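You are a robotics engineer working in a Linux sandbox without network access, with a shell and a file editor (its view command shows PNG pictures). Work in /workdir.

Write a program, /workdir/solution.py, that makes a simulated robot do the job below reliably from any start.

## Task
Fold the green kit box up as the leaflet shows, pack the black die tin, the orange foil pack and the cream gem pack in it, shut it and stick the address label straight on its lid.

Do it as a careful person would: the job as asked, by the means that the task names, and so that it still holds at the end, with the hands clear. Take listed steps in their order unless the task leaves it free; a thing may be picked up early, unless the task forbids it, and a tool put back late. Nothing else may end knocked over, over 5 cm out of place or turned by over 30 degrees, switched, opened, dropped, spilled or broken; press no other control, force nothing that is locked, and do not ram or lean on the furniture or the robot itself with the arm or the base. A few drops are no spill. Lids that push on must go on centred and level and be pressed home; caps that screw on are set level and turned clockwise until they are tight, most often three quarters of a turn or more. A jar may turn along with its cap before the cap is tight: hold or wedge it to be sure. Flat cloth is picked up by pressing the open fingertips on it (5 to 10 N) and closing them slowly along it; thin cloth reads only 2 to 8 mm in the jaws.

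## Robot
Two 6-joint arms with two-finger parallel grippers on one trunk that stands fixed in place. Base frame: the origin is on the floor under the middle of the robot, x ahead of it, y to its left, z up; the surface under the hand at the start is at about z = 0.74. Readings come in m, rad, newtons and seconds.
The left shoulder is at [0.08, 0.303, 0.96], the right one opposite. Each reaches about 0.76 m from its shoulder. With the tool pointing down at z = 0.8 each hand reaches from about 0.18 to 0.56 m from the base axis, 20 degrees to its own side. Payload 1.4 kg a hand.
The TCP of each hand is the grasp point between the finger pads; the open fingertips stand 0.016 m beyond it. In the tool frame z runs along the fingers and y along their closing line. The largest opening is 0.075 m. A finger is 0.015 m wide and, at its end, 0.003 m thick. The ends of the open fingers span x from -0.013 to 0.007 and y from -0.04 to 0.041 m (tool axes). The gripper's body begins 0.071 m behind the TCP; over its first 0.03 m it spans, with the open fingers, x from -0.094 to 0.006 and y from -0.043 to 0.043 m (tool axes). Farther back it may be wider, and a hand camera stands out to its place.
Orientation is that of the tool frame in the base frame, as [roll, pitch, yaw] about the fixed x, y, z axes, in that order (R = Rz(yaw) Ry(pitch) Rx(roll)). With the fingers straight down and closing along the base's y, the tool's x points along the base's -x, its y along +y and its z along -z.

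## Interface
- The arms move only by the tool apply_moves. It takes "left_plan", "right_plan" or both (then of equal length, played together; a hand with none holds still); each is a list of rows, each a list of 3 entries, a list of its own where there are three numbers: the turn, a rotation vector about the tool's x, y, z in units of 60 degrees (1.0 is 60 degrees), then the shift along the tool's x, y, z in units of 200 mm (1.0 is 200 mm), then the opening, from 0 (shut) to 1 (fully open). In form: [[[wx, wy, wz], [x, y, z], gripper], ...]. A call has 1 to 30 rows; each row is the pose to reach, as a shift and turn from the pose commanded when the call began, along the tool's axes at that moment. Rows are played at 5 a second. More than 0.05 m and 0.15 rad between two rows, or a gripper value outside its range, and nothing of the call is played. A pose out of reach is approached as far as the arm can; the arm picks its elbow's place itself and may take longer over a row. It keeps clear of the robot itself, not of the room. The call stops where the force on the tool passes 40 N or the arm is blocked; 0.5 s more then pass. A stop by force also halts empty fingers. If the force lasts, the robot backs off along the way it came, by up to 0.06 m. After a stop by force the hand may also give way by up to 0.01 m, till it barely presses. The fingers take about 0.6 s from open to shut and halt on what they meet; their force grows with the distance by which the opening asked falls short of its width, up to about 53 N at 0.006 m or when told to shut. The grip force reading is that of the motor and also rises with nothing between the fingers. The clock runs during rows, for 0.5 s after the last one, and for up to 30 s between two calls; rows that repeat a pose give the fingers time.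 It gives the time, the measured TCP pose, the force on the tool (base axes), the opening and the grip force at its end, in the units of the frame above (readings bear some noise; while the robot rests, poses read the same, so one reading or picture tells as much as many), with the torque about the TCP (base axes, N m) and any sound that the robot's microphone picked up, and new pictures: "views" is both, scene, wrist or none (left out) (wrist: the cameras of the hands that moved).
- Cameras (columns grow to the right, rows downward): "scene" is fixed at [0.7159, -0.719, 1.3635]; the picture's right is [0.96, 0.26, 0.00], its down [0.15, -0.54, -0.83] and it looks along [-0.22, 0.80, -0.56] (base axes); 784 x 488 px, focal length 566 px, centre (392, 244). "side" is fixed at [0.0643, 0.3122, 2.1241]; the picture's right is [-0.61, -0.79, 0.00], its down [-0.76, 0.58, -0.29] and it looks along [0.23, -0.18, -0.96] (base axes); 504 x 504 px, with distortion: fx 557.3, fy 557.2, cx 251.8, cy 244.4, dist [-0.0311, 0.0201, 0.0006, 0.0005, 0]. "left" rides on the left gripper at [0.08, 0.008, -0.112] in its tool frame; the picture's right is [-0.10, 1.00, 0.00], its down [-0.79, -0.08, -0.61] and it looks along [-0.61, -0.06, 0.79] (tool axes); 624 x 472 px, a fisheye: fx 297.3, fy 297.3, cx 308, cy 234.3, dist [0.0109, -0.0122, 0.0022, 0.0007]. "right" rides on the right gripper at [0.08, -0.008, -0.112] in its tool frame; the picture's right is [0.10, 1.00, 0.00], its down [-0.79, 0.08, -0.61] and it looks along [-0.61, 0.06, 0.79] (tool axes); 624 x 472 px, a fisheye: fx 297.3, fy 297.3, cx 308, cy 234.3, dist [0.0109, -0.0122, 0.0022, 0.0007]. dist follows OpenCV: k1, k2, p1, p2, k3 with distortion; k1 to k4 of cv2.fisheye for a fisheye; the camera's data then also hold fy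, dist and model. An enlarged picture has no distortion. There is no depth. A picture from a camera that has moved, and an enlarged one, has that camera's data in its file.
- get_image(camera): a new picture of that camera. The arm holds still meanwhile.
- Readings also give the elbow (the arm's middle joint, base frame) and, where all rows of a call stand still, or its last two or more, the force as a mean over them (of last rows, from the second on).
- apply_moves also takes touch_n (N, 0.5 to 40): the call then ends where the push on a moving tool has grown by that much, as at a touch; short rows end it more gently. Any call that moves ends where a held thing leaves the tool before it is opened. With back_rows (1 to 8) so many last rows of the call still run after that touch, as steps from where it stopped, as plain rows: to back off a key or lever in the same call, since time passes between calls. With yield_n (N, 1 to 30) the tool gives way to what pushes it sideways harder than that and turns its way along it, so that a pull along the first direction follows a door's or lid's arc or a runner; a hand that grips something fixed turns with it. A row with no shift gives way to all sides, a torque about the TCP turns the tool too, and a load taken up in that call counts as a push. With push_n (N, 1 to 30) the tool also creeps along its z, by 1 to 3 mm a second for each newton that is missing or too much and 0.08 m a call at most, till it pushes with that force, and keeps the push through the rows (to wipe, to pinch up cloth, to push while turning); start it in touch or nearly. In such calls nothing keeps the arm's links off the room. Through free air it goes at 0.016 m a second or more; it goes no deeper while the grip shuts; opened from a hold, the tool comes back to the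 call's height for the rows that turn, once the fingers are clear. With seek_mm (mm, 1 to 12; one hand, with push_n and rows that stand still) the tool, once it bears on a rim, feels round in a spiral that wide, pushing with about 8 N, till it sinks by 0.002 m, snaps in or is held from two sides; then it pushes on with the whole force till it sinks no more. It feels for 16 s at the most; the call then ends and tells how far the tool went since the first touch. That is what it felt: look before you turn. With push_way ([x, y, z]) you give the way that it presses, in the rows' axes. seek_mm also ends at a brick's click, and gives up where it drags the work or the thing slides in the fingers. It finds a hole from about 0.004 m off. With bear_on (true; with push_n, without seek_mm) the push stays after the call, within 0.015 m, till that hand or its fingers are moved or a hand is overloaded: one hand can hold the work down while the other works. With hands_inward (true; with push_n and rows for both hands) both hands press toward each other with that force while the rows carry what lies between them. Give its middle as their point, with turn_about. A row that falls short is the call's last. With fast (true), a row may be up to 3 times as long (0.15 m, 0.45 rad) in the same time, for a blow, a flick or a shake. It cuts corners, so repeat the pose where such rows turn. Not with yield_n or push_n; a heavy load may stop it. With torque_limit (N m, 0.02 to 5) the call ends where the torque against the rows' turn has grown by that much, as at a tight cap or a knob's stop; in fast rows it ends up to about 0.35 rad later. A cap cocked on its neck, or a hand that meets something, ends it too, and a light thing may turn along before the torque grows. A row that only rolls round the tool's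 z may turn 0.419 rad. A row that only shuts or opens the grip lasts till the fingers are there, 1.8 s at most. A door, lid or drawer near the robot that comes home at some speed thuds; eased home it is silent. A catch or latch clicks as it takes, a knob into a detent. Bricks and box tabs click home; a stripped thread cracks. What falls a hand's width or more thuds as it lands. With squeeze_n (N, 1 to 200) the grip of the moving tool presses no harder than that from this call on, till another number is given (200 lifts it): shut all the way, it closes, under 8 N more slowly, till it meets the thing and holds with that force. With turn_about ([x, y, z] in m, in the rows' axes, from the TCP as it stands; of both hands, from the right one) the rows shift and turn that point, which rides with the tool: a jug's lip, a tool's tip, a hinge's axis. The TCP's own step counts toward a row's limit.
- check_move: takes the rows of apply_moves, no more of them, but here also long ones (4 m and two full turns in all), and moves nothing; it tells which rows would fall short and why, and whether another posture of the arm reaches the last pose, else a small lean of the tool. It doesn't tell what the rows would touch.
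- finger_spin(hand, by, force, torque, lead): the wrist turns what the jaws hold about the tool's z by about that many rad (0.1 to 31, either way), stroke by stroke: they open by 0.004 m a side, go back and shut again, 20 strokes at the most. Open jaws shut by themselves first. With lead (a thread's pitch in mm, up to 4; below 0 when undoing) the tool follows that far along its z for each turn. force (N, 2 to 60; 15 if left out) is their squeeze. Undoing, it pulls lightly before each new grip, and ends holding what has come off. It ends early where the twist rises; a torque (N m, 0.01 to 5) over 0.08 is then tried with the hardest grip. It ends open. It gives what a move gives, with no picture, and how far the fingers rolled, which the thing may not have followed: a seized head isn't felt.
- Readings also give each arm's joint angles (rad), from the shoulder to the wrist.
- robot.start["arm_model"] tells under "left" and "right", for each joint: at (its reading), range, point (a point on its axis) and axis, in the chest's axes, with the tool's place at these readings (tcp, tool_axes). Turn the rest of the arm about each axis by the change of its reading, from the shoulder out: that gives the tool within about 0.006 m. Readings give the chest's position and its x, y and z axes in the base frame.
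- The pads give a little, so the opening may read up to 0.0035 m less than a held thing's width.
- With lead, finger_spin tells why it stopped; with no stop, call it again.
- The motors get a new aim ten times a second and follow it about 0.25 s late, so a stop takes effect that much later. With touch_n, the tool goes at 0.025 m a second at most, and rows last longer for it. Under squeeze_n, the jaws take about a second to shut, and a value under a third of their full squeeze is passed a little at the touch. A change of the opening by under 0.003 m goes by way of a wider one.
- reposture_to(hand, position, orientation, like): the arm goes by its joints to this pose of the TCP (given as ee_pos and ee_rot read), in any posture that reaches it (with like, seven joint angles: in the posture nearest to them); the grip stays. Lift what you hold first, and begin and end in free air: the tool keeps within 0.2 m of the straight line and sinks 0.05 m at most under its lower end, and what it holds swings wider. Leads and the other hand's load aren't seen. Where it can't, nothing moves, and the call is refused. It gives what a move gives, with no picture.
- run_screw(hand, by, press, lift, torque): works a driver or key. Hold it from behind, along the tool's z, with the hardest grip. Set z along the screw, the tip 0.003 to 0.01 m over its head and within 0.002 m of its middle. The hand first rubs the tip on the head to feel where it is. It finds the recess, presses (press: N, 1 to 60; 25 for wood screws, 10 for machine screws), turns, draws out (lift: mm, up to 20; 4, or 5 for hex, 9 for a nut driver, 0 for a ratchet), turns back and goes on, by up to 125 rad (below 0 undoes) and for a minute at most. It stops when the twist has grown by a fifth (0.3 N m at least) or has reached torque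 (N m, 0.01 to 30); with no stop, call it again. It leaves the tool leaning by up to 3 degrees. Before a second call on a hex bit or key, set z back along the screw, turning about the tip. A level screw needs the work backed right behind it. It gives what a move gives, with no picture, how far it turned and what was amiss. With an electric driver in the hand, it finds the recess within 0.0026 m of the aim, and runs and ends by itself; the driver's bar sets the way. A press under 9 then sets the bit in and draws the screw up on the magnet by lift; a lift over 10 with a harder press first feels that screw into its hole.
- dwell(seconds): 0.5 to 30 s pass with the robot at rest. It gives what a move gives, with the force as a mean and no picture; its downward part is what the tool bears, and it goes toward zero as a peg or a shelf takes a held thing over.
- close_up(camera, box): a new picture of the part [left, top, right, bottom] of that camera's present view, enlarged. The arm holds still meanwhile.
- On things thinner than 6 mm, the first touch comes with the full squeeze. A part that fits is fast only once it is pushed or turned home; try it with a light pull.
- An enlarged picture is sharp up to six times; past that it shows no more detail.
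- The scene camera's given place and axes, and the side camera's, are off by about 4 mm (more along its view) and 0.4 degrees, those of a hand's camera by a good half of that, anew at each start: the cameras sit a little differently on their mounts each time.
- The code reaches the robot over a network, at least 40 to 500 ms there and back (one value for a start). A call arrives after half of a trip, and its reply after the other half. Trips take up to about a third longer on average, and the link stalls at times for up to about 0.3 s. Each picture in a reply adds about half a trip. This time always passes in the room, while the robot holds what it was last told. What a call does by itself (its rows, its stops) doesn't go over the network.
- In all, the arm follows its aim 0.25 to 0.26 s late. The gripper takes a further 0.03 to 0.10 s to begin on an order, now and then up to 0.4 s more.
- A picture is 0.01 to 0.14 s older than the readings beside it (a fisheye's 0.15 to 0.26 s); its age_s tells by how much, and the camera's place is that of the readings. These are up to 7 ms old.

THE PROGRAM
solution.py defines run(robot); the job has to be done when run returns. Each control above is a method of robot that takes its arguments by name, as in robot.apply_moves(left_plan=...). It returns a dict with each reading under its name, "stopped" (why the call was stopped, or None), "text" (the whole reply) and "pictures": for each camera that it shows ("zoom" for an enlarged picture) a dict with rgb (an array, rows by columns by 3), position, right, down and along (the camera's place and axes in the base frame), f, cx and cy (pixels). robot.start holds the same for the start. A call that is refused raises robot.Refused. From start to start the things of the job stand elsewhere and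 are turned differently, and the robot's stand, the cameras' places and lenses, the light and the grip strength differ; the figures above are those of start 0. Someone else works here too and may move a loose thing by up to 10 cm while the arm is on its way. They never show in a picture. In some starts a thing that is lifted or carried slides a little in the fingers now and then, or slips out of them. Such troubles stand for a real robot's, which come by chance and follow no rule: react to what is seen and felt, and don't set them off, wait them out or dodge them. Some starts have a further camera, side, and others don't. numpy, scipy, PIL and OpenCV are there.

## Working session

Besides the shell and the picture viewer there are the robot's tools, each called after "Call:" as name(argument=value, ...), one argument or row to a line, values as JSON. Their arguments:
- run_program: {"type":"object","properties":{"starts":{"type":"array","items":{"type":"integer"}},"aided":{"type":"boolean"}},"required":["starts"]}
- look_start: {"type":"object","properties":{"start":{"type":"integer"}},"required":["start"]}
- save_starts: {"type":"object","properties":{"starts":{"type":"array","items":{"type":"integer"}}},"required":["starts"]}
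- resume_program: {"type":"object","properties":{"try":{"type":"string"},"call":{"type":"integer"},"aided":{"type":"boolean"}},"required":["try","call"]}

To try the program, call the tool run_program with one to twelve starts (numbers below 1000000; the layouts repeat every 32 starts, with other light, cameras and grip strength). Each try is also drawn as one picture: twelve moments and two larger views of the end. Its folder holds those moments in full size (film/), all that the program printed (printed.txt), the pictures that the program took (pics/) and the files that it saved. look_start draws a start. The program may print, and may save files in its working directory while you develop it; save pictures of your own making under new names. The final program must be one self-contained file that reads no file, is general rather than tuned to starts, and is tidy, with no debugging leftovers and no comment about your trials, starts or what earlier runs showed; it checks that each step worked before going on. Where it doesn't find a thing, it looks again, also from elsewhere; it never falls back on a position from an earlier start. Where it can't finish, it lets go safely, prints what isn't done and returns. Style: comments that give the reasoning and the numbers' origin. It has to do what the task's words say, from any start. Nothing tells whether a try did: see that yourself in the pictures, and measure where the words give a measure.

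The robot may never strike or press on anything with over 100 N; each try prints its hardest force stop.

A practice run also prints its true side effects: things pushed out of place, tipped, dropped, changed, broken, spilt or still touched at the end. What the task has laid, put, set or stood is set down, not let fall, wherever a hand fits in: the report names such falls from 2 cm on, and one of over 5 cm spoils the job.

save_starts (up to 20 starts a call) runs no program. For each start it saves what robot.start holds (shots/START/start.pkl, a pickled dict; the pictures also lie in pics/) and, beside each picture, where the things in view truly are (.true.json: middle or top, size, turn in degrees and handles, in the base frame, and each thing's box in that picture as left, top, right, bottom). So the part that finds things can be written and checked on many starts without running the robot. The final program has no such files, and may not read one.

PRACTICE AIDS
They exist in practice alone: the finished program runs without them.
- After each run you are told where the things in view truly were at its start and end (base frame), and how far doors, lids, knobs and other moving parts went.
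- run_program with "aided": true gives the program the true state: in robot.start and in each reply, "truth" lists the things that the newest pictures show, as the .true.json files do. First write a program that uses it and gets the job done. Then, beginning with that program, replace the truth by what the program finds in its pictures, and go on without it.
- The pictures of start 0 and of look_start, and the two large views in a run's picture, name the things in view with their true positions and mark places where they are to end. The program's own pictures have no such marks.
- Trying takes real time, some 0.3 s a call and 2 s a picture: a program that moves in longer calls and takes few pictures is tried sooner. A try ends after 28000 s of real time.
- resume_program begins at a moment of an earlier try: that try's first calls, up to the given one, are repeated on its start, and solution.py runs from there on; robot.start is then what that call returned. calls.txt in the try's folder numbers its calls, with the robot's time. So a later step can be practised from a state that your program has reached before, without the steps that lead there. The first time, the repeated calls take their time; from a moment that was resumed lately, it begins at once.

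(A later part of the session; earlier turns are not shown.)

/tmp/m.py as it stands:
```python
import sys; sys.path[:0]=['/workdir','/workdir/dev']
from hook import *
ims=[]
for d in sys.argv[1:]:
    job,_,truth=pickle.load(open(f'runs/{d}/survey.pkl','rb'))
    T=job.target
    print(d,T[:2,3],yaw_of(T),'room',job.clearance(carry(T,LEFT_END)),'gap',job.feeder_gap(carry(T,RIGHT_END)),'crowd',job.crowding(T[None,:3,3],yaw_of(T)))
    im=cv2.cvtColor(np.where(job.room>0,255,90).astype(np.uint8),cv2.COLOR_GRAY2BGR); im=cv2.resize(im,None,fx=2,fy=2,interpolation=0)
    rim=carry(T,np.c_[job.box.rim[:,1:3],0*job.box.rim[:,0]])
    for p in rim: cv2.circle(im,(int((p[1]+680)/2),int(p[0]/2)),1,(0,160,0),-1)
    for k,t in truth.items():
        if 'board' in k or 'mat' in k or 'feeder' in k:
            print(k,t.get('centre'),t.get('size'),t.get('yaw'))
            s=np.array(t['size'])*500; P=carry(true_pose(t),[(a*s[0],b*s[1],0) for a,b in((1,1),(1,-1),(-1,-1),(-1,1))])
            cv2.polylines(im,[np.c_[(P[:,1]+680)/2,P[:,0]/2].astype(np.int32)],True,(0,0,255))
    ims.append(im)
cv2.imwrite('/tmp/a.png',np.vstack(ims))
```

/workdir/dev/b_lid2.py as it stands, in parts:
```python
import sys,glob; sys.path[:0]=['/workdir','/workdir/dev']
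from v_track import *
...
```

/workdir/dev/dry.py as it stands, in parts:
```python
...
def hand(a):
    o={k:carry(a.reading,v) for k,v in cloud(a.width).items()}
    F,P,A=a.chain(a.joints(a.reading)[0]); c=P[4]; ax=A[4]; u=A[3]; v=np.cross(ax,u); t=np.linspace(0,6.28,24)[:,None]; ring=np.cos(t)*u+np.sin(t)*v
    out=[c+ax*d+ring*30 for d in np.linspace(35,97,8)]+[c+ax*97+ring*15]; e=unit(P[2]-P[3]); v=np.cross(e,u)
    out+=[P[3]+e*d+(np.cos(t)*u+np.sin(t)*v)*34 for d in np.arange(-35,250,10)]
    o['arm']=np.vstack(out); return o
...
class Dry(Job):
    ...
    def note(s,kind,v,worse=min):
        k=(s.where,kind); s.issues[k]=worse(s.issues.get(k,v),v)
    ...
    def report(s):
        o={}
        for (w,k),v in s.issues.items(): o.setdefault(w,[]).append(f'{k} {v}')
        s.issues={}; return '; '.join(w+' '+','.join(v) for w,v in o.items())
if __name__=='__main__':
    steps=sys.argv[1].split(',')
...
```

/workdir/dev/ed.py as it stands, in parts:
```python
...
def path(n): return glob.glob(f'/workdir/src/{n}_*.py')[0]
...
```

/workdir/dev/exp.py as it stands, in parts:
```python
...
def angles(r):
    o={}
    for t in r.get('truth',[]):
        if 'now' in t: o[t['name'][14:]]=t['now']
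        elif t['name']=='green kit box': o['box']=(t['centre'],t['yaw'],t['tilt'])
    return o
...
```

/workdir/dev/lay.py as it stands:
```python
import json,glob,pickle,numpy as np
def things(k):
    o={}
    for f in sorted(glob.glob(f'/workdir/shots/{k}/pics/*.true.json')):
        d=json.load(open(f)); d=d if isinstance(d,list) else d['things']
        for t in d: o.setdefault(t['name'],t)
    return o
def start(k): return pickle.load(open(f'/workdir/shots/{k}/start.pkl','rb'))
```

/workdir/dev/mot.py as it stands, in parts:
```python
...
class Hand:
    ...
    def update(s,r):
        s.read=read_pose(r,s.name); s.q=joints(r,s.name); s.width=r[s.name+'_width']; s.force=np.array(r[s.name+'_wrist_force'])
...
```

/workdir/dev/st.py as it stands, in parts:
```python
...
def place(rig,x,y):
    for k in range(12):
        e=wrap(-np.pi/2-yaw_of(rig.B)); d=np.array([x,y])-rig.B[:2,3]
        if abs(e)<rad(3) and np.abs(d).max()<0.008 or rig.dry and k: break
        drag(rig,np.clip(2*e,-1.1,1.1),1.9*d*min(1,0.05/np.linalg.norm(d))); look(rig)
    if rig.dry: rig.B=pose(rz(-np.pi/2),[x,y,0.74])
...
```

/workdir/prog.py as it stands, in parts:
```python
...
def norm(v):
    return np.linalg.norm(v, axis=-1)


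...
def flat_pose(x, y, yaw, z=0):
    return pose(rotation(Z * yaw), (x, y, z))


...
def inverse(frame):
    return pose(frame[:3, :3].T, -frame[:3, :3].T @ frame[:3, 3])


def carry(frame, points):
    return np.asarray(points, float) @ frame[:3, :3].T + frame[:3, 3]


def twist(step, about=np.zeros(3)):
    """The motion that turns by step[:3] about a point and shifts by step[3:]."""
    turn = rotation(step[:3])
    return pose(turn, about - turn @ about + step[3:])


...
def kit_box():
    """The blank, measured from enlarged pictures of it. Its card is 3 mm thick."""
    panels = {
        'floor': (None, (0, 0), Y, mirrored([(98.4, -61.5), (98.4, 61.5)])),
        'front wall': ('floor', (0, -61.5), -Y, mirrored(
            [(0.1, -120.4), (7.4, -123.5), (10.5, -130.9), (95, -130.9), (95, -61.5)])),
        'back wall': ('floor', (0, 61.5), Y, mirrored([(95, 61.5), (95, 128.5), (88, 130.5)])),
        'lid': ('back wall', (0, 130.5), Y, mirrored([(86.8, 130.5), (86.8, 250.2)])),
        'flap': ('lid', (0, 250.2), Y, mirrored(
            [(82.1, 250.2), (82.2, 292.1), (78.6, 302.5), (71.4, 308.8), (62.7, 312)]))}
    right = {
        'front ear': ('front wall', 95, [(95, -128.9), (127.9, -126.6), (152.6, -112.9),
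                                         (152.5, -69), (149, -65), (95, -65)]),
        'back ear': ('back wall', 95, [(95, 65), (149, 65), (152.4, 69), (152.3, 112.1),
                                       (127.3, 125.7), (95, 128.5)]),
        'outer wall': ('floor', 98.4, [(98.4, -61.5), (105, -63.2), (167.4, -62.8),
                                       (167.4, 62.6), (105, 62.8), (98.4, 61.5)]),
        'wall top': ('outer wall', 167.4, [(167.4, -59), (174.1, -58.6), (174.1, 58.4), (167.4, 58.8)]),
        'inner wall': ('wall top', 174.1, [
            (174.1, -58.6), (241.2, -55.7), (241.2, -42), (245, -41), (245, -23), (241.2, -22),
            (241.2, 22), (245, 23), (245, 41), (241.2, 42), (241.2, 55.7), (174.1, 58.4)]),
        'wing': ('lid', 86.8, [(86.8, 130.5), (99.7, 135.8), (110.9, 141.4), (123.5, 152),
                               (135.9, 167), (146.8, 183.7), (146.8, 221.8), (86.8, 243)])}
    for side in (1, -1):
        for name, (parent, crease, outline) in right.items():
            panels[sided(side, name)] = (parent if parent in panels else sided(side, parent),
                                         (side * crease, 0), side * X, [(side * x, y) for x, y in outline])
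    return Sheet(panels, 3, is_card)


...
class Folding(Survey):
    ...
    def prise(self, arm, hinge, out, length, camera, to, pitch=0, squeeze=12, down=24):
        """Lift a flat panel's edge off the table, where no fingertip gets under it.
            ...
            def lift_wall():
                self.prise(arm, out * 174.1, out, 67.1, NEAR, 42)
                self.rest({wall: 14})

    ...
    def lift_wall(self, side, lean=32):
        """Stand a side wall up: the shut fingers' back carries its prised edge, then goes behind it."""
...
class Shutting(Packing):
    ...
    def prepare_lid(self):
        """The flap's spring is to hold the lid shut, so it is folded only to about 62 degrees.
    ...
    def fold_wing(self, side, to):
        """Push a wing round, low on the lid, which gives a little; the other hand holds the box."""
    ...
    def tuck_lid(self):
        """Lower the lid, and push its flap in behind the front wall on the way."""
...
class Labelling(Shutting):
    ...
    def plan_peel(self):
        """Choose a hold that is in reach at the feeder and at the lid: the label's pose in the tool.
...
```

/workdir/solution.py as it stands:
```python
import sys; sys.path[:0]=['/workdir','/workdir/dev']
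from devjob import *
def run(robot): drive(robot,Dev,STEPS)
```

```bash
cd /workdir; cp prog.py solution.py; for n in 27 59; do echo "#### $n"; grep -E 'target|drag|look|STOP|FAILED|==' runs/104_start$n/log.txt | cut -c1-170 | head -24; done; grep -B1 -A8 -m1 'prise' runs/104_start27/log.txt | cut -c1-200;  echo "#### 31"; awk '/== turn_in_ears/{p=1} p' runs/104_start31/log.txt | cut -c1-220 | head -70; grep target runs/104_start31/log.txt
```

```text
#### 27
target (385,30,-90) edge 228 wall 636.0 label (410,-276) -118
target (385,30,-90) edge 228 wall 636.0 label (410,-276) -118
== survey call 49 t 61
drag -60 (-8.8,13)
 look 56 0.96 464 (385,25,-67) err (-1.1,-0.2,-11) 
drag -46 (-0.4,9.2)
 look 63 0.95 470 (386,28,-71) err (-1.4,0.4,-11) 
drag -37 (-2.4,4.1)
 look 70 0.96 483 (381,28,-79) err (-1.3,2.2,-11) 
drag -21 (7.9,4.5)
 look 77 0.96 478 (379,29,-83) err (-1.4,2.7,-10) 
drag -13 (10,2.0)
 look 84 0.95 474 (380,30,-85) err (-0.7,2.9,-11) 
drag -16 (14,0.0)
 look 91 0.95 462 (384,31,-91) err (-0.7,4.5,-9.4) 
== place_blank call 91 t 139
  STOP prise 1324 Blocked('stopped in row 6 (right hand): the force on the tool passed its limit at 40 N (the readings are from after the stop); the commanded pose is n
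 look 100 0.94 680 (384,32,-91) err (-0.6,3.6,-9.3) Rinner 0/0
  STOP prise 1325 Blocked('stopped in row 3 (right hand): the force on the tool passed its limit at 47 N (the readings are from after the stop); the commanded pose is n
 look 110 0.94 681 (384,33,-91) err (-0.6,3.4,-9.4) Rinner 0/0
  STOP prise 1324 Blocked('stopped in row 6 (right hand): the force on the tool passed its limit at 40 N (the readings are from after the stop); the commanded pose is n
 look 119 0.95 689 (384,32,-91) err (-0.6,4.0,-9.4) Rinner 0/0
  STOP prise 1324 Blocked('stopped in row 6 (right hand): the force on the tool passed its limit at 40 N (the readings are from after the stop); the commanded pose is n
 look 128 0.95 689 (383,32,-91) err (-0.6,3.8,-9.5) Rinner 0/0
#### 59
target (385,20,-90) edge 228 wall 636.0 label (410,-280) -114
target (385,20,-90) edge 228 wall 636.0 label (410,-280) -114
== survey call 49 t 50
drag -60 (8.5,18)
  STOP drag 1260 Blocked('stopped in row 14 (right hand): the force on the tool passed its limit at 40 N (the readings are from after the stop); the commanded pose is 
 look 58 0.96 477 (387,25,-75) err (-1.2,4.4,-11) 
drag -30 (-4.1,-8.3)
 look 65 0.96 471 (384,23,-89) err (-0.9,6.4,-9.4) 
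== place_blank call 65 t 80
  STOP prise 1324 Blocked('stopped in row 6 (right hand): the force on the tool passed its limit at 60 N (the readings are from after the stop); the commanded pose is n
 look 74 0.93 706 (384,24,-89) err (-0.8,5.9,-9.4) Rinner 0/0
  STOP prise 1324 Blocked('stopped in row 6 (right hand): the force on the tool passed its limit at 55 N (the readings are from after the stop); the commanded pose is n
 look 83 0.93 707 (384,23,-89) err (-0.8,6.2,-9.3) Rinner 1/0
  STOP prise 1324 Blocked('stopped in row 6 (right hand): the force on the tool passed its limit at 40 N (the readings are from after the stop); the commanded pose is n
 look 92 0.94 714 (384,23,-89) err (-0.8,6.2,-9.4) Rinner 1/0
  STOP prise 1324 Blocked('stopped in row 6 (right hand): the force on the tool passed its limit at 58 N (the readings are from after the stop); the commanded pose is n
 look 101 0.94 714 (384,24,-89) err (-0.8,5.8,-9.5) Rinner 1/0
  STOP prise 1324 Blocked('stopped in row 6 (right hand): the force on the tool passed its limit at 62 N (the readings are from after the stop); the commanded pose is n
 look 110 0.94 712 (384,24,-89) err (-0.8,5.7,-9.3) Rinner 1/0
  STOP prise 1324 Blocked('stopped in row 6 (right hand): the force on the tool passed its limit at 40 N (the readings are from after the stop); the commanded pose is n
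 look 119 0.94 711 (384,24,-89) err (-0.8,6.0,-9.1) Rinner 1/0
  STOP prise 1324 Blocked('stopped in row 6 (right hand): the force on the tool passed its limit at 62 N (the readings are from after the stop); the commanded pose is n
 look 128 0.94 712 (384,24,-89) err (-0.8,5.8,-9.4) Rinner 1/0
  STOP prise 1324 Blocked('stopped in row 6 (right hand): the force on the tool passed its limit at 40 N (the readings are from after the stop); the commanded pose is n
  ! 92 ['stopped in row 6 (right hand): the force on the tool passed its limit at 40 N (the readings are from after the stop); the commanded pose is now the measured one']
  STOP prise 1324 Blocked('stopped in row 6 (right hand): the force on the tool passed its limit at 40 N (the readings are from after the stop); the commanded pose is n
  . 92 prise R (170,-0,17) e(-1.3,-8,23) r2 F(-2,4,0) w74.2
Trouble with the right inner wall: stopped in row 6 (right hand): the force on the tool passed its limit at 40 N (the readings are from after the stop); the commanded pose is now the measured one.
  . 93 release R (208,-7.6,79) e(0.3,3,-0.7) r1 F(-1,1,-2) w74.2
 look 100 0.94 680 (384,32,-91) err (-0.6,3.6,-9.3) Rinner 0/0
  . 101 prise R (170,0,17) e(-2.1,-1.2,13) r1 F(-5,-2,30) w73.6
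  ! 102 ['stopped in row 3 (right hand): the force on the tool passed its limit at 47 N (the readings are from after the stop); the commanded pose is now the measured one']
  STOP prise 1325 Blocked('stopped in row 3 (right hand): the force on the tool passed its limit at 47 N (the readings are from after the stop); the commanded pose is n
  . 102 prise R (208,0,1.5) e(-3.8,1.6,33) r1 F(-3,-1,15) w73.9
#### 31
== turn_in_ears call 225 t 372
  . 226 hold_down L (-30,-20,16) e(-1.8,5.1,0.8) r0 F(0,1,1) w0.0
  . 227 hold_down L (-30,-20,2) e(-4.6,1,-1.8) r0 F(-3,-1,27) w0.0
  . 228 pinch R (96,94,30) e(0.8,0,1.3) r0 F(-1,2,-0) w37.7
  . 229 pinch R (96,94,30) e(0.6,-0.2,1) r0 F(-1,2,2) w2.1
  . 230 turn_back_wall R (95,65,44) e(5.3,0.3,-2.9) r3 F(1,7,1) w2.2
 look 235 0.85 888 (369,-65,-94) err (-1.6,2.8,10) back 26/26 Rbackear 89/90 Lbackear 79/?
  . 236 pinch L (-98,85,43) e(-0.3,-1,2.7) r0 F(0,2,2) w37.8
  . 237 pinch L (-98,85,43) e(1.5,-2.1,0.3) r1 F(-0,-3,-0) w2.1
  . 238 release R (95,45,91) e(-0.8,0.6,-2.1) r0 F(-1,4,-1) w22.1
  . 239 hold_down R (142,-15,16) e(1.3,1.3,2.6) r1 F(-1,0,3) w0.0
  . 240 hold_down R (142,-15,2) e(2.8,-4,-1.1) r1 F(2,-2,26) w0.0
  . 241 turn_back_wall L (-95,43,46) e(-0.7,-3.3,-4) r1 F(0,1,8) w2.1
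 look 245 0.70 645 (365,-63,-93) err (-1.2,3.4,8.4) back 77/77
  . 246 release L (-93,-2,79) e(1.2,0.1,2.4) r1 F(3,1,-3) w22.1
  ! 247 ["left hand out of reach, approached as far as the arm can: row 4 (row 4: the arm would meet the robot's body; short by 0.015 m and 0.0 rad)"]
  STOP park 962 Blocked("left hand out of reach, approached as far as the arm can: row 4 (row 4: the arm would meet the robot's body; short by 0.015 m and 0.0 rad)")
FAILED Blocked("left hand out of reach, approached as far as the arm can: row 4 (row 4: the arm would meet the robot's body; short by 0.015 m and 0.0 rad)") ['lock_right:1636', 'raise_back_wall:1509', 'park:962', 'go:24'
== failed call 247 t 404
target (385,-80,-90) edge 248 wall 540.0 label (418,-468) -78
target (385,-80,-90) edge 248 wall 540.0 label (418,-468) -78
```

```bash
cd /workdir; echo "#### 57"; grep target runs/104_start57/log.txt; awk '/== turn_in_ears/{p=1} p' runs/104_start57/log.txt | cut -c1-200 | head -90; tail -3 runs/104_start57/log.txt | cut -c1-250
```

```text
#### 57
target (390,-75,-90) edge 292 wall 544.0 label (514,-468) -110
target (390,-75,-90) edge 292 wall 544.0 label (514,-468) -110
== turn_in_ears call 239 t 436
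  . 240 hold_down L (-30,-20,16) e(-1.9,0.4,2.5) r0 F(-0,1,1) w0.0
  . 241 hold_down L (-30,-20,2) e(-5.3,-1.8,-3) r1 F(-1,0,22) w0.0
  . 242 pinch R (96,94,30) e(-0.2,-0,0.8) r0 F(-0,2,2) w38.1
  . 243 pinch R (96,94,30) e(0.6,0.1,-0.7) r0 F(-2,7,3) w2.0
  . 244 turn_back_wall R (95,65,44) e(4.1,-2,-3.6) r2 F(1,3,7) w2.0
 look 249 0.85 793 (388,-73,-94) err (-0.1,0.5,-0.7) back 35/35 Lbackear 78/?
  . 250 pinch L (-98,79,46) e(0.2,-0.1,1.5) r0 F(-5,-8,0) w37.7
  . 251 pinch L (-98,79,46) e(1.2,-1.3,-0.4) r1 F(3,5,-0) w2.0
  . 252 release R (92,36,90) e(0.2,1.1,-0.1) r0 F(0,3,-2) w21.9
  . 253 hold_down R (142,-15,16) e(1.9,0.4,-0.1) r0 F(0,0,2) w0.0
  . 254 hold_down R (142,-15,2) e(3.6,-5.4,-3.4) r1 F(6,-2,28) w0.0
  . 255 turn_back_wall L (-95,40,44) e(0.2,-2.7,-4.1) r1 F(-2,1,7) w2.0
 look 259 0.77 499 (385,-74,-94) err (0.2,0.9,-3.3) back 82/82
  . 260 release L (-95,-6.2,78) e(0.9,1.9,-0.8) r0 F(4,2,-3) w21.9
 look 265 0.84 830 (385,-74,-94) err (0.3,1.0,-2.5) back 32/32 Lbackear 88/?
  . 266 pinch L (-95,81,45) e(0.9,0.3,1) r0 F(-4,-8,0) w38.4
  . 267 pinch L (-95,81,45) e(-0.4,0.9,1.6) r0 F(1,2,2) w2.0
  . 268 turn_back_wall L (-95,41,45) e(0.6,-1.6,-2.6) r1 F(-1,3,5) w2.0
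 look 272 0.76 499 (385,-74,-94) err (0.2,0.8,-3.0) back 81/81
  . 273 release L (-95,-8.4,78) e(2.3,-0.3,-1.1) r0 F(3,3,-3) w21.9
 look 278 0.82 816 (386,-74,-94) err (0.2,0.9,-2.2) back 33/33 Lbackear 88/?
  . 279 pinch L (-95,80,46) e(1,1.9,2.3) r0 F(-2,-4,1) w38.1
  . 280 pinch L (-95,80,46) e(0.2,1.1,1.5) r0 F(1,1,-0) w2.0
  . 281 turn_back_wall L (-95,40,44) e(0.3,-1.4,-2.8) r1 F(-0,1,7) w2.0
 look 285 0.77 508 (385,-73,-94) err (0.2,0.4,-2.7) back 83/83
  . 286 turn_back_wall L (-95,38,43) e(0.6,-1.5,-2.2) r1 F(1,5,3) w2.0
 look 290 0.78 504 (385,-73,-94) err (0.2,0.6,-3.1) back 85/85
  . 291 raise_back_wall R (220,-30,110) e(-0.6,-0.1,-2) r0 F(-2,0,-3) w0.0
  . 292 lift_wall R (249,-12,24) e(-0.1,-1.1,1.5) r0 F(1,-0,2) w0.0
  . 293 lift_wall R (240,-12,16) e(0.7,-1.5,0.5) r0 F(6,1,0) w0.0
  . 294 lift_wall R (85,-12,117) e(-1.2,-2.9,-1.3) r1 F(1,-3,1) w0.0
 look 298 0.79 596 (386,-71,-94) err (-0.6,0.0,-1.7) Rfrontear 84/89 Router 84/84 Rwalltop 7/7 Rinner 26/26
  . 299 roll_wall R (67,12,32) e(5.2,-0.3,-1.1) r1 F(-1,1,3) w33.0
  . 300 squeeze_wall R (94,-36,81) e(0.9,3.1,2.5) r1 F(-0,-2,7) w8.8
  . 301 squeeze_wall R (92,-36,79) e(0.4,1.7,0.8) r1 F(1,-1,2) w16.2
  ! 302 ['stopped in row 3 (right hand): the held thing left the tool; the commanded pose is now the measured one']
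  ! 303 ['stopped in row 1 (right hand): the held thing left the tool; the commanded pose is now the measured one']
  ! 304 ['stopped in row 1 (right hand): the held thing left the tool; the commanded pose is now the measured one']
  ! 305 ['stopped in row 3 (right hand): the held thing left the tool; the commanded pose is now the measured one']
  STOP squeeze_wall 1605 Blocked('stopped in row 3 (right hand): the held thing left the tool; the commanded pose is now the measured one')
  . 305 squeeze_wall R (94,-36,79) e(0.2,1,0.2) r1 F(-0,1,-1) w10.0
  . 306 release R (95,-18,67) e(-2.8,0.9,1.6) r1 F(-2,3,-1) w26.2
 look 312 0.55 460 (379,-70,-98) err (0.1,-0.8,-0.8) Router 56/? Rwalltop 0/31 Rinner -1/72
  . 313 lift_wall R (188,-12,128) e(0.8,-0.5,-0.6) r1 F(-1,2,-0) w0.0
  . 314 lift_wall R (179,-12,120) e(-2.8,-1.3,1.4) r1 F(1,4,-1) w0.0
  . 315 lift_wall R (95,-12,119) e(-5.3,-3.1,1.7) r1 F(1,-1,0) w0.0
 look 319 0.60 560 (379,-69,-97) err (0.6,-1.5,-0.7) Router 56/? Rwalltop 3/31 Rinner 29/72
  . 320 release R (123,-38,167) e(-0.5,0.1,0.2) r0 F(-0,0,-2) w26.0
 look 325 0.62 413 (380,-69,-97) err (-0.1,-1.7,0.2) Router 50/? Rwalltop 30/31 Rinner 45/72
  . 326 lift_wall R (115,-12,125) e(1.8,-0.1,0.9) r1 F(0,0,2) w0.0
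  . 327 lift_wall R (106,-12,117) e(-3.2,-0.4,2.8) r1 F(1,2,1) w0.0
  . 328 lift_wall R (66,-12,105) e(-0,-2.7,-0.9) r1 F(1,-3,1) w0.0
 look 332 0.65 544 (380,-70,-97) err (0.1,0.3,-0.8) Router 56/? Rwalltop 9/31 Rinner 49/72
  . 333 release R (93,-37,152) e(-0.5,1,-1.1) r0 F(-0,-2,-1) w26.0
 look 338 0.65 481 (381,-70,-97) err (0.3,-0.4,-0.0) Router 52/? Rwalltop 15/31 Rinner 51/72
  . 339 lift_wall R (121,-12,130) e(-0.3,0.9,-0.2) r0 F(-1,-2,-0) w0.0
  . 340 lift_wall R (112,-12,122) e(-1.7,-0.5,2) r1 F(1,-2,1) w0.0
  . 341 lift_wall R (63,-12,101) e(1.9,-4.2,-0.1) r1 F(1,-3,1) w0.0
 look 345 0.69 579 (381,-70,-97) err (0.4,-0.2,-0.1) Router 55/52 Rwalltop 9/31 Rinner 57/72
  . 346 release R (90,-37,148) e(1,1,-0.7) r0 F(-1,1,-2) w26.0
 look 351 0.67 501 (382,-69,-96) err (0.6,-0.5,-0.4) Router 52/? Rwalltop 27/31 Rinner 37/72
FAILED Unfinished('the tabs of the right outer wall do not click home') ['lock_right:1639', 'lock_wall:1628']
== failed call 351 t 598
 look 351 0.67 501 (382,-69,-96) err (0.6,-0.5,-0.4) Router 52/? Rwalltop 27/31 Rinner 37/72
FAILED Unfinished('the tabs of the right outer wall do not click home') ['lock_right:1639', 'lock_wall:1628']
== failed call 351 t 598
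```

```bash
cd /workdir; echo "#### 16"; grep target runs/104_start16/log.txt; awk '/== pack_goods/{p=1} p' runs/104_start16/log.txt | cut -c1-200 | head -75; tail -3 runs/104_start16/log.txt | cut -c1-250
```

```text
#### 16
target (395,120,-90) edge 180 wall 736.0 label (330,-248) -130
target (395,120,-90) edge 180 wall 736.0 label (330,-248) -130
== pack_goods call 416 t 619
  . 417 pinch L (-68,75,128) e(-1,-0.1,-0.5) r0 F(-2,3,0) w43.9
  . 418 pinch L (-68,75,128) e(-0.7,-0.4,-0.4) r0 F(-1,4,-1) w2.2
  . 419 fold_flap L (-68,64,128) e(-1.9,1.7,-1.9) r0 F(-2,5,0) w2.2
  . 420 fold_flap R (15,87,238) e(1.5,0.3,0.2) r0 F(2,-6,-2) w0.0
  . 421 fold_flap R (15,33,227) e(-0.4,0.6,-0.2) r0 F(-1,6,5) w0.0
  . 422 fold_flap R (15,17,182) e(1.7,1.1,-1.8) r1 F(1,-1,4) w0.0
  . 424 fold_flap R (15,42,240) e(0.6,0.4,0.5) r0 F(1,-6,-1) w0.0
  . 425 fold_flap R (204,-39,130) e(-1.6,0.4,-0.2) r1 F(-1,-2,-0) w0.0
  . 426 release L (-162,64,163) e(1.1,0.2,0.6) r0 F(3,-5,1) w30.2
 look 431 0.58 912 (399,16,-90) err (-1.8,9.1,-4.4) flap 65/? Rfrontear 83/90 Rwalltop 96/91 Rinner 90/89
  ! 432 ['stopped in row 17 (right hand): the force on the tool passed its limit at 42 N (the readings are from after the stop); the commanded pose is now the measured one']
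  STOP pinch 969 Blocked('stopped in row 17 (right hand): the force on the tool passed its limit at 42 N (the readings are from after the stop); the commanded pose is 
  . 432 pinch R (38,-63,48) e(19,13,-0.8) r8 F(-1,1,9) w30.5
Trouble with the left wing: stopped in row 17 (right hand): the force on the tool passed its limit at 42 N (the readings are from after the stop); the commanded pose is now the measured one.
  . 433 release R (85,-54,76) e(-1,-1.2,-0.6) r1 F(-2,3,-1) w30.5
 look 440 0.59 930 (400,16,-89) err (-1.2,8.9,-4.3) Rfrontear 82/90 Rwalltop 96/91 Lwing 1/1
  . 441 pinch R (38,-63,48) e(16,9,-3.5) r7 F(5,-4,31) w29.8
  . 442 pinch R (38,-63,48) e(16,9.1,-3.7) r7 F(2,-3,32) w2.4
  . 443 hold_front R (38,-61,48) e(18,6.6,-7.2) r8 F(3,-4,34) w2.4
 look 447 0.66 870 (415,7.7,-94) err (-2.2,12,-7.6) front 90/88 Rbackear 94/90 Rwalltop 97/91
  . 448 fold_wing L (-137,92,130) e(-0.7,0,-1.4) r0 F(-1,5,0) w0.0
  . 449 fold_wing L (-128,35,131) e(2.2,-7.5,-1.6) r2 F(-2,4,-0) w0.0
  . 450 fold_wing L (-97,18,134) e(3.2,-2.3,1) r1 F(-2,3,-1) w0.0
  . 451 fold_wing L (-68,34,138) e(1.3,1.1,2.1) r1 F(-2,-3,1) w0.0
  . 452 fold_wing L (-46,55,136) e(-3.1,4.2,0.9) r1 F(-5,-6,3) w0.0
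  . 454 fold_wing L (-149,40,135) e(-0.4,-0,0.5) r0 F(1,-4,1) w0.0
  . 455 release R (70,-71,77) e(1.9,0.1,-3.6) r1 F(-1,1,-3) w21.6
 look 460 0.61 1071 (418,0.1,-94) err (-1.5,9.1,-3.8) Rfrontear 81/90 Rbackear 93/90 Rwalltop 96/90 Lwing 83/82
  . 461 pinch R (45,-63,47) e(0.4,0.3,1.5) r0 F(2,-3,1) w30.0
  . 462 pinch R (45,-63,47) e(0.2,-0.4,1.1) r0 F(0,2,3) w2.4
  . 463 hold_front R (45,-61,48) e(3,-0.6,-1.1) r1 F(0,-1,13) w2.4
 look 467 0.63 931 (418,-0.9,-94) err (-1.1,11,-5.1) front 89/89 Rfrontear 80/90 Rbackear 93/90 Rwalltop 97/90
 look 470 0.65 973 (418,-1.1,-94) err (-1.2,11,-5.1) Rbackear 93/90 Rwalltop 96/90
  . 471 slide_box R (37,-83,45) e(-2,7.3,3.1) r2 F(-0,4,4) w2.4
  . 472 release R (79,-71,78) e(0.5,0.7,-0.1) r0 F(-1,2,-2) w21.6
 look 477 0.61 1053 (407,12,-91) err (-1.1,9.0,-4.5) Rwalltop 96/90 Lwalltop 90/86
  . 478 pinch R (38,-62,48) e(16,11,-0.4) r6 F(5,-4,31) w30.0
  . 479 pinch R (38,-62,48) e(16,12,-0.9) r7 F(5,-3,31) w2.6
  . 480 hold_front R (38,-62,48) e(18,8.7,-6) r7 F(4,-4,36) w2.6
 look 484 0.65 935 (423,3.2,-96) err (-1.9,12,-9.5) front 89/89 Rbackear 93/90 Rwalltop 96/90 Lwalltop 90/86
  . 485 fold_wing L (-137,94,130) e(-0.5,-1.3,-1.9) r0 F(-1,7,-1) w0.0
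  . 486 fold_wing L (-128,34,131) e(3.5,-9.9,-3.5) r3 F(-1,4,-1) w0.0
  . 487 fold_wing L (-96,18,134) e(7.4,-5.7,1.8) r3 F(-1,3,-2) w0.0
  . 488 fold_wing L (-67,34,138) e(5.3,-2.5,5.1) r2 F(-1,-6,2) w0.0
  . 489 fold_wing L (-45,56,135) e(7.9,-0.3,11) r4 F(-0,-6,4) w0.0
  . 491 fold_wing L (-149,41,135) e(0.1,0.3,0.2) r0 F(2,-4,2) w0.0
  . 492 release R (70,-71,77) e(-0.3,0.8,-1.9) r1 F(-2,4,-2) w21.6
 look 497 0.63 1087 (425,3.3,-95) err (-1.3,9.0,-4.3) lid -6/? Rwalltop 96/90 Lwalltop 90/86 Linner 90/93 Lwing 66/66
  . 498 pinch R (45,-63,47) e(0.5,-1,0.7) r0 F(1,-3,1) w30.0
  . 499 pinch R (45,-63,47) e(0.2,-1.3,0.2) r0 F(1,-2,1) w2.4
  . 500 hold_front R (45,-62,47) e(2.6,-1.3,-1.8) r1 F(-0,-4,10) w2.4
 look 504 0.67 1004 (425,1.9,-95) err (-1.1,12,-5.3) front 90/89 Rbackear 94/90 Rwalltop 96/90 Lfrontear 86/90 Lwalltop 90/86
 look 507 0.67 1006 (425,2.0,-95) err (-1.1,11,-5.6) Rbackear 95/90 Rwalltop 96/90 Lfrontear 84/90 Lwalltop 89/86
  . 508 slide_box R (41,-88,45) e(-2.4,8.7,2.4) r2 F(-0,5,5) w2.4
  . 509 release R (80,-71,78) e(1.3,0.3,-1.8) r0 F(-2,2,-1) w21.6
 look 514 0.63 1080 (408,12,-91) err (-1.9,8.9,-4.0) Rwalltop 95/90 Lfrontear 84/90 Lwalltop 89/86 Linner 89/93
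  . 515 pinch R (38,-62,48) e(15,9.9,-0.6) r6 F(4,-4,31) w30.0
  . 516 pinch R (38,-62,48) e(15,11,-0.9) r7 F(4,-3,32) w2.4
  . 517 hold_front R (38,-61,48) e(18,7.5,-6.9) r8 F(2,-4,33) w2.4
 look 521 0.58 821 (425,4.3,-95) err (-1.5,11,-6.7) front 89/88 Rbackear 97/90 Rwalltop 95/90 Lfrontear 83/90 Lwalltop 89/86 Linner 89/93
  . 522 fold_wing L (-137,100,128) e(0.8,-0.3,-0.4) r0 F(-2,6,-1) w0.0
  . 523 fold_wing L (-127,36,133) e(4.4,-10,-1.3) r3 F(-1,4,-1) w0.0
  . 524 fold_wing L (-92,22,137) e(7.7,-5.7,2.2) r2 F(-2,1,1) w0.0
  . 525 fold_wing L (-61,42,139) e(4.6,-0.1,5.8) r2 F(-1,1,1) w0.0
  . 526 fold_wing L (-41,68,134) e(-0.9,7.4,11) r3 F(-2,-4,5) w0.0
  . 528 fold_wing L (-149,48,137) e(0.7,0.1,-0.5) r0 F(1,-4,-0) w0.0
  . 529 release R (71,-73,77) e(0.5,1.1,-1.5) r1 F(-1,2,-2) w21.6
 look 534 0.62 1047 (426,4.0,-95) err (-1.1,9.3,-4.1) Rfrontear 81/90 Rbackear 101/? Rwalltop 95/90 Lfrontear 83/90 Lwalltop 90/86 Linner 90/93 Lwing 66/66
  . 535 pinch R (45,-63,47) e(1.4,-1.8,0.8) r0 F(1,-2,1) w30.0
  . 536 pinch R (45,-63,47) e(1.2,-1,0.9) r0 F(2,-2,0) w2.4
  . 537 hold_front R (45,-61,47) e(3.2,-1,-1) r0 F(-0,0,13) w2.4
 look 541 0.68 1020 (426,2.8,-95) err (-1.8,11,-5.5) front 90/89 Rfrontear 80/90 Rbackear 103/90 Rwalltop 96/90 Lfrontear 83/90 Lwalltop 89/86
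 look 544 0.66 992 (426,2.9,-95) err (-1.9,11,-5.5) Rbackear 103/90 Rwalltop 95/90 Rinner 93/90 Lfrontear 84/90
  . 545 slide_box R (43,-89,46) e(-2.9,5.6,3.1) r1 F(-1,5,2) w2.4
 look 571 0.60 1007 (423,6.9,-95) err (-1.8,9.3,-4.6) lid -8/? Rwalltop 94/89 Lfrontear 83/90 Linner 87/94 Lwing 66/66
FAILED Unfinished('the left wing stays at 66 degrees and needs over 85') ['prepare_lid:1890', 'fold_till:1383', 'until:1294']
== failed call 571 t 846
```

```bash
cd /workdir; cat > /tmp/d.py <<'E'
import sys; sys.path[:0]=['/workdir','/workdir/dev']
from dry import *
def gaps(F,P):
    o=carry(inverse(F),P)[:,:2]; z=P[:,2]
    fe=np.hypot(norm(np.maximum(0,abs(o-(0,38))-FEEDER[:2]/2)),np.maximum(0,z-75)).min()
    la=np.hypot(norm(np.maximum(0,abs(o)-(30,45))),np.maximum(0,z-75)).min()
    return fe,la
class D(Dry):
    def play(s,rows,options):
        f=s.feeder
        for r in rows:
            s.feeder=None; Dry.play(s,[r],options); s.feeder=f
            a,b=gaps(f,np.vstack(list(hand(s.right).values())))
            if a<15: s.note('FEED',round(a))
            if b<15: s.note('LAB',round(b))
        return None,None
if __name__=='__main__':
  print('wing holder')
  for x,up,lean in ((38,47,50),(45,47,42),(50,52,38),(55,54,36),(60,54,32)):
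    for box in ((400,15,-90),(400,45,-90)):
        j=D(*box); j.feeder=flat_pose(340,-242,-125,75)
        j.angles.update({k:90 for k in j.angles if 'ear' in k or 'outer' in k}); j.angles.update({'front wall':88,'back wall':85,'right wall top':85,'left wall top':85,'right inner wall':95,'left inner wall':95,'flap':62})
        j.skip=('front wall','wing','lid','flap','back','left')
        hf=j.hold_front; j.hold_front=lambda arm,d,*a: hf(arm,d,x,up,lean)
        j.fold_wing(-1,154); print((x,up,lean),box,j.report())
  for box in ((400,15,-90),(400,45,-90),(400,70,-90),(385,70,-90),(385,45,-90)):
        j=D(*box); j.feeder=flat_pose(340,-242,-125,75)
        j.angles.update({k:90 for k in j.angles if 'ear' in k or 'outer' in k}); j.angles.update({'front wall':88,'back wall':85,'right wall top':85,'left wall top':85,'right inner wall':95,'left inner wall':95})
        j.prepare_lid(); j.look=lambda m=None:(j.angles.update(m or {}),j.angles.update(flap=100)); j.tuck_lid(); j.turn_box=lambda t:(print('turn'),setattr(j.box,'place',j.box.place@twist(np.r_[Z*t,0,0,0],X*45)))
        try: h=j.plan_peel(); print('peel',h[1],h[0][:3,0].round(1))
        except Unfinished as e: print(e)
        print(box,j.report())
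E
python /tmp/d.py
```

```text
wing holder
(38, 47, 50) (400, 15, -90) hold_front:6 FEED 0,LAB 0; hold_front:7 FEED 0,LAB 0; fold_wing:15 FEED 0,LAB 0; fold_wing:18 FEED 0,LAB 0; fold_wing:20 FEED 0,LAB 0; fold_wing:22 FEED 0,LAB 0
(38, 47, 50) (400, 45, -90) hold_front:6 FEED 0,LAB 1; hold_front:7 FEED 0,LAB 9; fold_wing:15 FEED 0,LAB 9; fold_wing:18 FEED 0,LAB 9; fold_wing:20 FEED 0,LAB 9; fold_wing:22 FEED 0,LAB 1
(45, 47, 42) (400, 15, -90) hold_front:6 FEED 0,LAB 0; hold_front:7 FEED 0,LAB 0; fold_wing:15 FEED 0,LAB 0; fold_wing:18 FEED 0,LAB 0; fold_wing:20 FEED 0,LAB 0; fold_wing:22 FEED 0,LAB 0
(45, 47, 42) (400, 45, -90) hold_front:6 FEED 10; hold_front:7 FEED 10; fold_wing:15 FEED 10; fold_wing:18 FEED 10; fold_wing:20 FEED 10; fold_wing:22 FEED 10
(50, 52, 38) (400, 15, -90) hold_front:6 FEED 11,LAB 10; hold_front:7 FEED 10,LAB 10; fold_wing:15 FEED 10,LAB 10; fold_wing:18 FEED 10,LAB 10; fold_wing:20 FEED 10,LAB 10; fold_wing:22 FEED 10,LAB 10
(50, 52, 38) (400, 45, -90) 
(55, 54, 36) (400, 15, -90) 
(55, 54, 36) (400, 45, -90) 
(60, 54, 32) (400, 15, -90) 
(60, 54, 32) (400, 45, -90) 
turn
turn
peel 50 [1. 0. 0.]
(400, 15, -90) fold_flap:24 lean l 3; hold_front:6 FEED 0,LAB 0; hold_front:7 FEED 0,LAB 0; fold_wing:15 FEED 0,LAB 0; fold_wing:18 FEED 0,LAB 0; fold_wing:20 FEED 0,LAB 0; fold_wing:22 FEED 0,LAB 0; push_flap:12 gap 7; push_flap:20 gap -7
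turn
peel 50 [1.  0.  0.3]
(400, 45, -90) fold_flap:24 lean l 8; hold_front:6 FEED 0,LAB 1; hold_front:7 FEED 0,LAB 9; fold_wing:15 FEED 0,LAB 9; fold_wing:18 FEED 0,LAB 9; fold_wing:20 FEED 0,LAB 9; fold_wing:22 FEED 0,LAB 1; push_flap:12 gap 7; push_flap:20 gap -7
turn
peel 50 [1.  0.  0.3]
(400, 70, -90) fold_flap:14 lean l 3; fold_flap:23 lean l 3; fold_flap:24 lean l 13; hold_front:6 FEED 10; fold_wing:22 FEED 10; fold_wing:23 lean l 5; push_flap:12 gap 7; push_flap:20 gap -7
turn
peel 50 [1.  0.  0.3]
(385, 70, -90) fold_flap:14 lean l 3; fold_flap:23 lean l 4; fold_flap:24 lean l 14; fold_wing:22 FEED 13; fold_wing:23 lean l 6; push_flap:12 gap 7; push_flap:20 gap -7
turn
peel 50 [1.  0.  0.3]
(385, 45, -90) fold_flap:24 lean l 9; hold_front:6 FEED 3,LAB 2; hold_front:7 FEED 6,LAB 9; fold_wing:15 FEED 6,LAB 9; fold_wing:18 FEED 6,LAB 9; fold_wing:20 FEED 6,LAB 9; fold_wing:22 FEED 1,LAB 1; push_flap:12 gap 7; push_flap:20 gap -7
```

```bash
cd /workdir; cat > /tmp/d2.py <<'E'
import sys; sys.path[:0]=['/workdir','/workdir/dev','/tmp']
from d import *
for box in ((385,30,-90),(370,30,-90),(370,55,-90),(385,55,-90),(385,20,-106),(375,20,-102),(385,40,-102),(385,45,-106)):
    for pitch in (0,12,24):
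        j=D(*box); j.feeder=flat_pose(424,-272,-115,75)
        j.prise(j.right,X*174.1,X,67.1,NEAR,42,pitch)
        print(box,pitch,j.report())
    j=D(*box); j.feeder=flat_pose(424,-272,-115,75); j.angles.update({'right inner wall':14})
    j.left.goal=j.left.goal; j.lift_wall(1,12); print('   lift',j.report())
E
python /tmp/d2.py; python /tmp/m.py 104_start27 104_start16 104_start50
```

```text
(385, 30, -90) 0 prise:17 LAB 0,FEED 0; prise:18 FEED 0,LAB 0; prise:19 FEED 0,LAB 0; prise:21 FEED 0,LAB 0; prise:25 LAB 14
(385, 30, -90) 12 prise:17 LAB 0,FEED 0; prise:18 FEED 0,LAB 0; prise:19 FEED 0,LAB 0; prise:21 FEED 0,LAB 0; prise:25 LAB 15
(385, 30, -90) 24 prise:17 LAB 0,FEED 6; prise:18 FEED 0,LAB 0; prise:19 FEED 2,LAB 0; prise:21 FEED 0,LAB 0
   lift lift_wall:14 LAB 0,FEED 0; lift_wall:15 FEED 0,LAB 0; lift_wall:24 FEED 2,LAB 0
(370, 30, -90) 0 prise:17 FEED 0,LAB 0; prise:18 FEED 0,LAB 0; prise:19 FEED 0,LAB 0; prise:21 FEED 0,LAB 0
(370, 30, -90) 12 prise:17 LAB 0,FEED 2; prise:18 FEED 0,LAB 0; prise:19 FEED 0,LAB 0; prise:21 FEED 0,LAB 0
(370, 30, -90) 24 prise:17 LAB 0; prise:18 FEED 9,LAB 0; prise:19 FEED 11,LAB 0; prise:21 FEED 9,LAB 0
   lift lift_wall:14 LAB 0,FEED 0; lift_wall:15 FEED 0,LAB 0; lift_wall:24 FEED 10,LAB 0
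(370, 55, -90) 0 prise:17 FEED 0,LAB 7; prise:18 FEED 0,LAB 3; prise:19 FEED 0,LAB 10; prise:21 FEED 0,LAB 5
(370, 55, -90) 12 prise:17 FEED 9,LAB 11; prise:18 FEED 0,LAB 3; prise:19 FEED 2,LAB 10; prise:21 FEED 0,LAB 5
(370, 55, -90) 24 prise:18 LAB 9,FEED 15; prise:19 LAB 13; prise:21 LAB 9
   lift lift_wall:14 FEED 1,LAB 0; lift_wall:15 FEED 0,LAB 0; lift_wall:24 FEED 14,LAB 12
(385, 55, -90) 0 prise:17 FEED 0,LAB 7; prise:18 FEED 0,LAB 3; prise:19 FEED 0,LAB 10; prise:21 FEED 0,LAB 5
(385, 55, -90) 12 prise:17 FEED 1,LAB 9; prise:18 FEED 0,LAB 3; prise:19 FEED 0,LAB 10; prise:21 FEED 0,LAB 4
(385, 55, -90) 24 prise:17 FEED 14,LAB 14; prise:18 FEED 7,LAB 4; prise:19 FEED 10,LAB 10; prise:21 FEED 7,LAB 5
   lift lift_wall:14 LAB 0,FEED 0; lift_wall:15 FEED 0,LAB 0; lift_wall:24 FEED 8,LAB 10
(385, 20, -106) 0 prise:17 FEED 6,LAB 1; prise:18 FEED 1,LAB 0; prise:19 FEED 2,LAB 0; prise:21 FEED 2,LAB 0
(385, 20, -106) 12 prise:18 LAB 5; prise:19 LAB 5; prise:21 LAB 4
(385, 20, -106) 24 
   lift lift_wall:14 shelf r 165,LAB 10; lift_wall:15 shelf r 165,LAB 3; lift_wall:24 shelf r 158
(375, 20, -102) 0 prise:17 FEED 5,LAB 0; prise:18 FEED 0,LAB 0; prise:19 FEED 0,LAB 0; prise:21 FEED 0,LAB 0
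(375, 20, -102) 12 prise:17 LAB 13; prise:18 LAB 1,FEED 11; prise:19 FEED 12,LAB 3; prise:21 FEED 11,LAB 1
(375, 20, -102) 24 
   lift lift_wall:14 LAB 5; lift_wall:15 FEED 12,LAB 0; lift_wall:24 shelf r 161
(385, 40, -102) 0 prise:17 FEED 5,LAB 0; prise:18 FEED 0,LAB 0; prise:19 FEED 0,LAB 0; prise:21 FEED 0,LAB 0
(385, 40, -102) 12 prise:17 LAB 13; prise:18 LAB 0,FEED 11; prise:19 FEED 12,LAB 2; prise:21 FEED 11,LAB 1
(385, 40, -102) 24 
   lift lift_wall:14 FEED 15,LAB 5; lift_wall:15 FEED 11,LAB 0
(385, 45, -106) 0 prise:17 FEED 13,LAB 2; prise:18 FEED 12,LAB 0; prise:19 FEED 13,LAB 0; prise:21 FEED 12,LAB 0
(385, 45, -106) 12 prise:18 LAB 10; prise:19 LAB 11; prise:21 LAB 10
(385, 45, -106) 24 
   lift lift_wall:14 shelf r 165,LAB 13; lift_wall:15 shelf r 165,LAB 8; lift_wall:24 shelf r 158
104_start27 [385.  30.] -90.0 room [15.3 15.3 14.8] gap [23.5 12.1 10.3] crowd [0.]
label feeder [0.459, -0.288, 0.777] [0.12, 0.118, 0.075] -115.0
kit goods board [0.404, 0.425, 0.744] [0.15, 0.3, 0.009] 177.0
104_start16 [395. 120.] -90.0 room [93.1 82.2 71.2] gap [ 67.4  88.9 114.6] crowd [0.]
label feeder [0.371, -0.263, 0.777] [0.12, 0.118, 0.075] -125.0
104_start50 [375.  60.] -74.0 room [85.3 62.9 42.2] gap [ 56.5  77.6 109.8] crowd [0.7]
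label feeder [0.414, -0.313, 0.777] [0.12, 0.118, 0.075] -58.0
kit goods board [0.394, 0.421, 0.744] [0.15, 0.3, 0.009] -151.0
```

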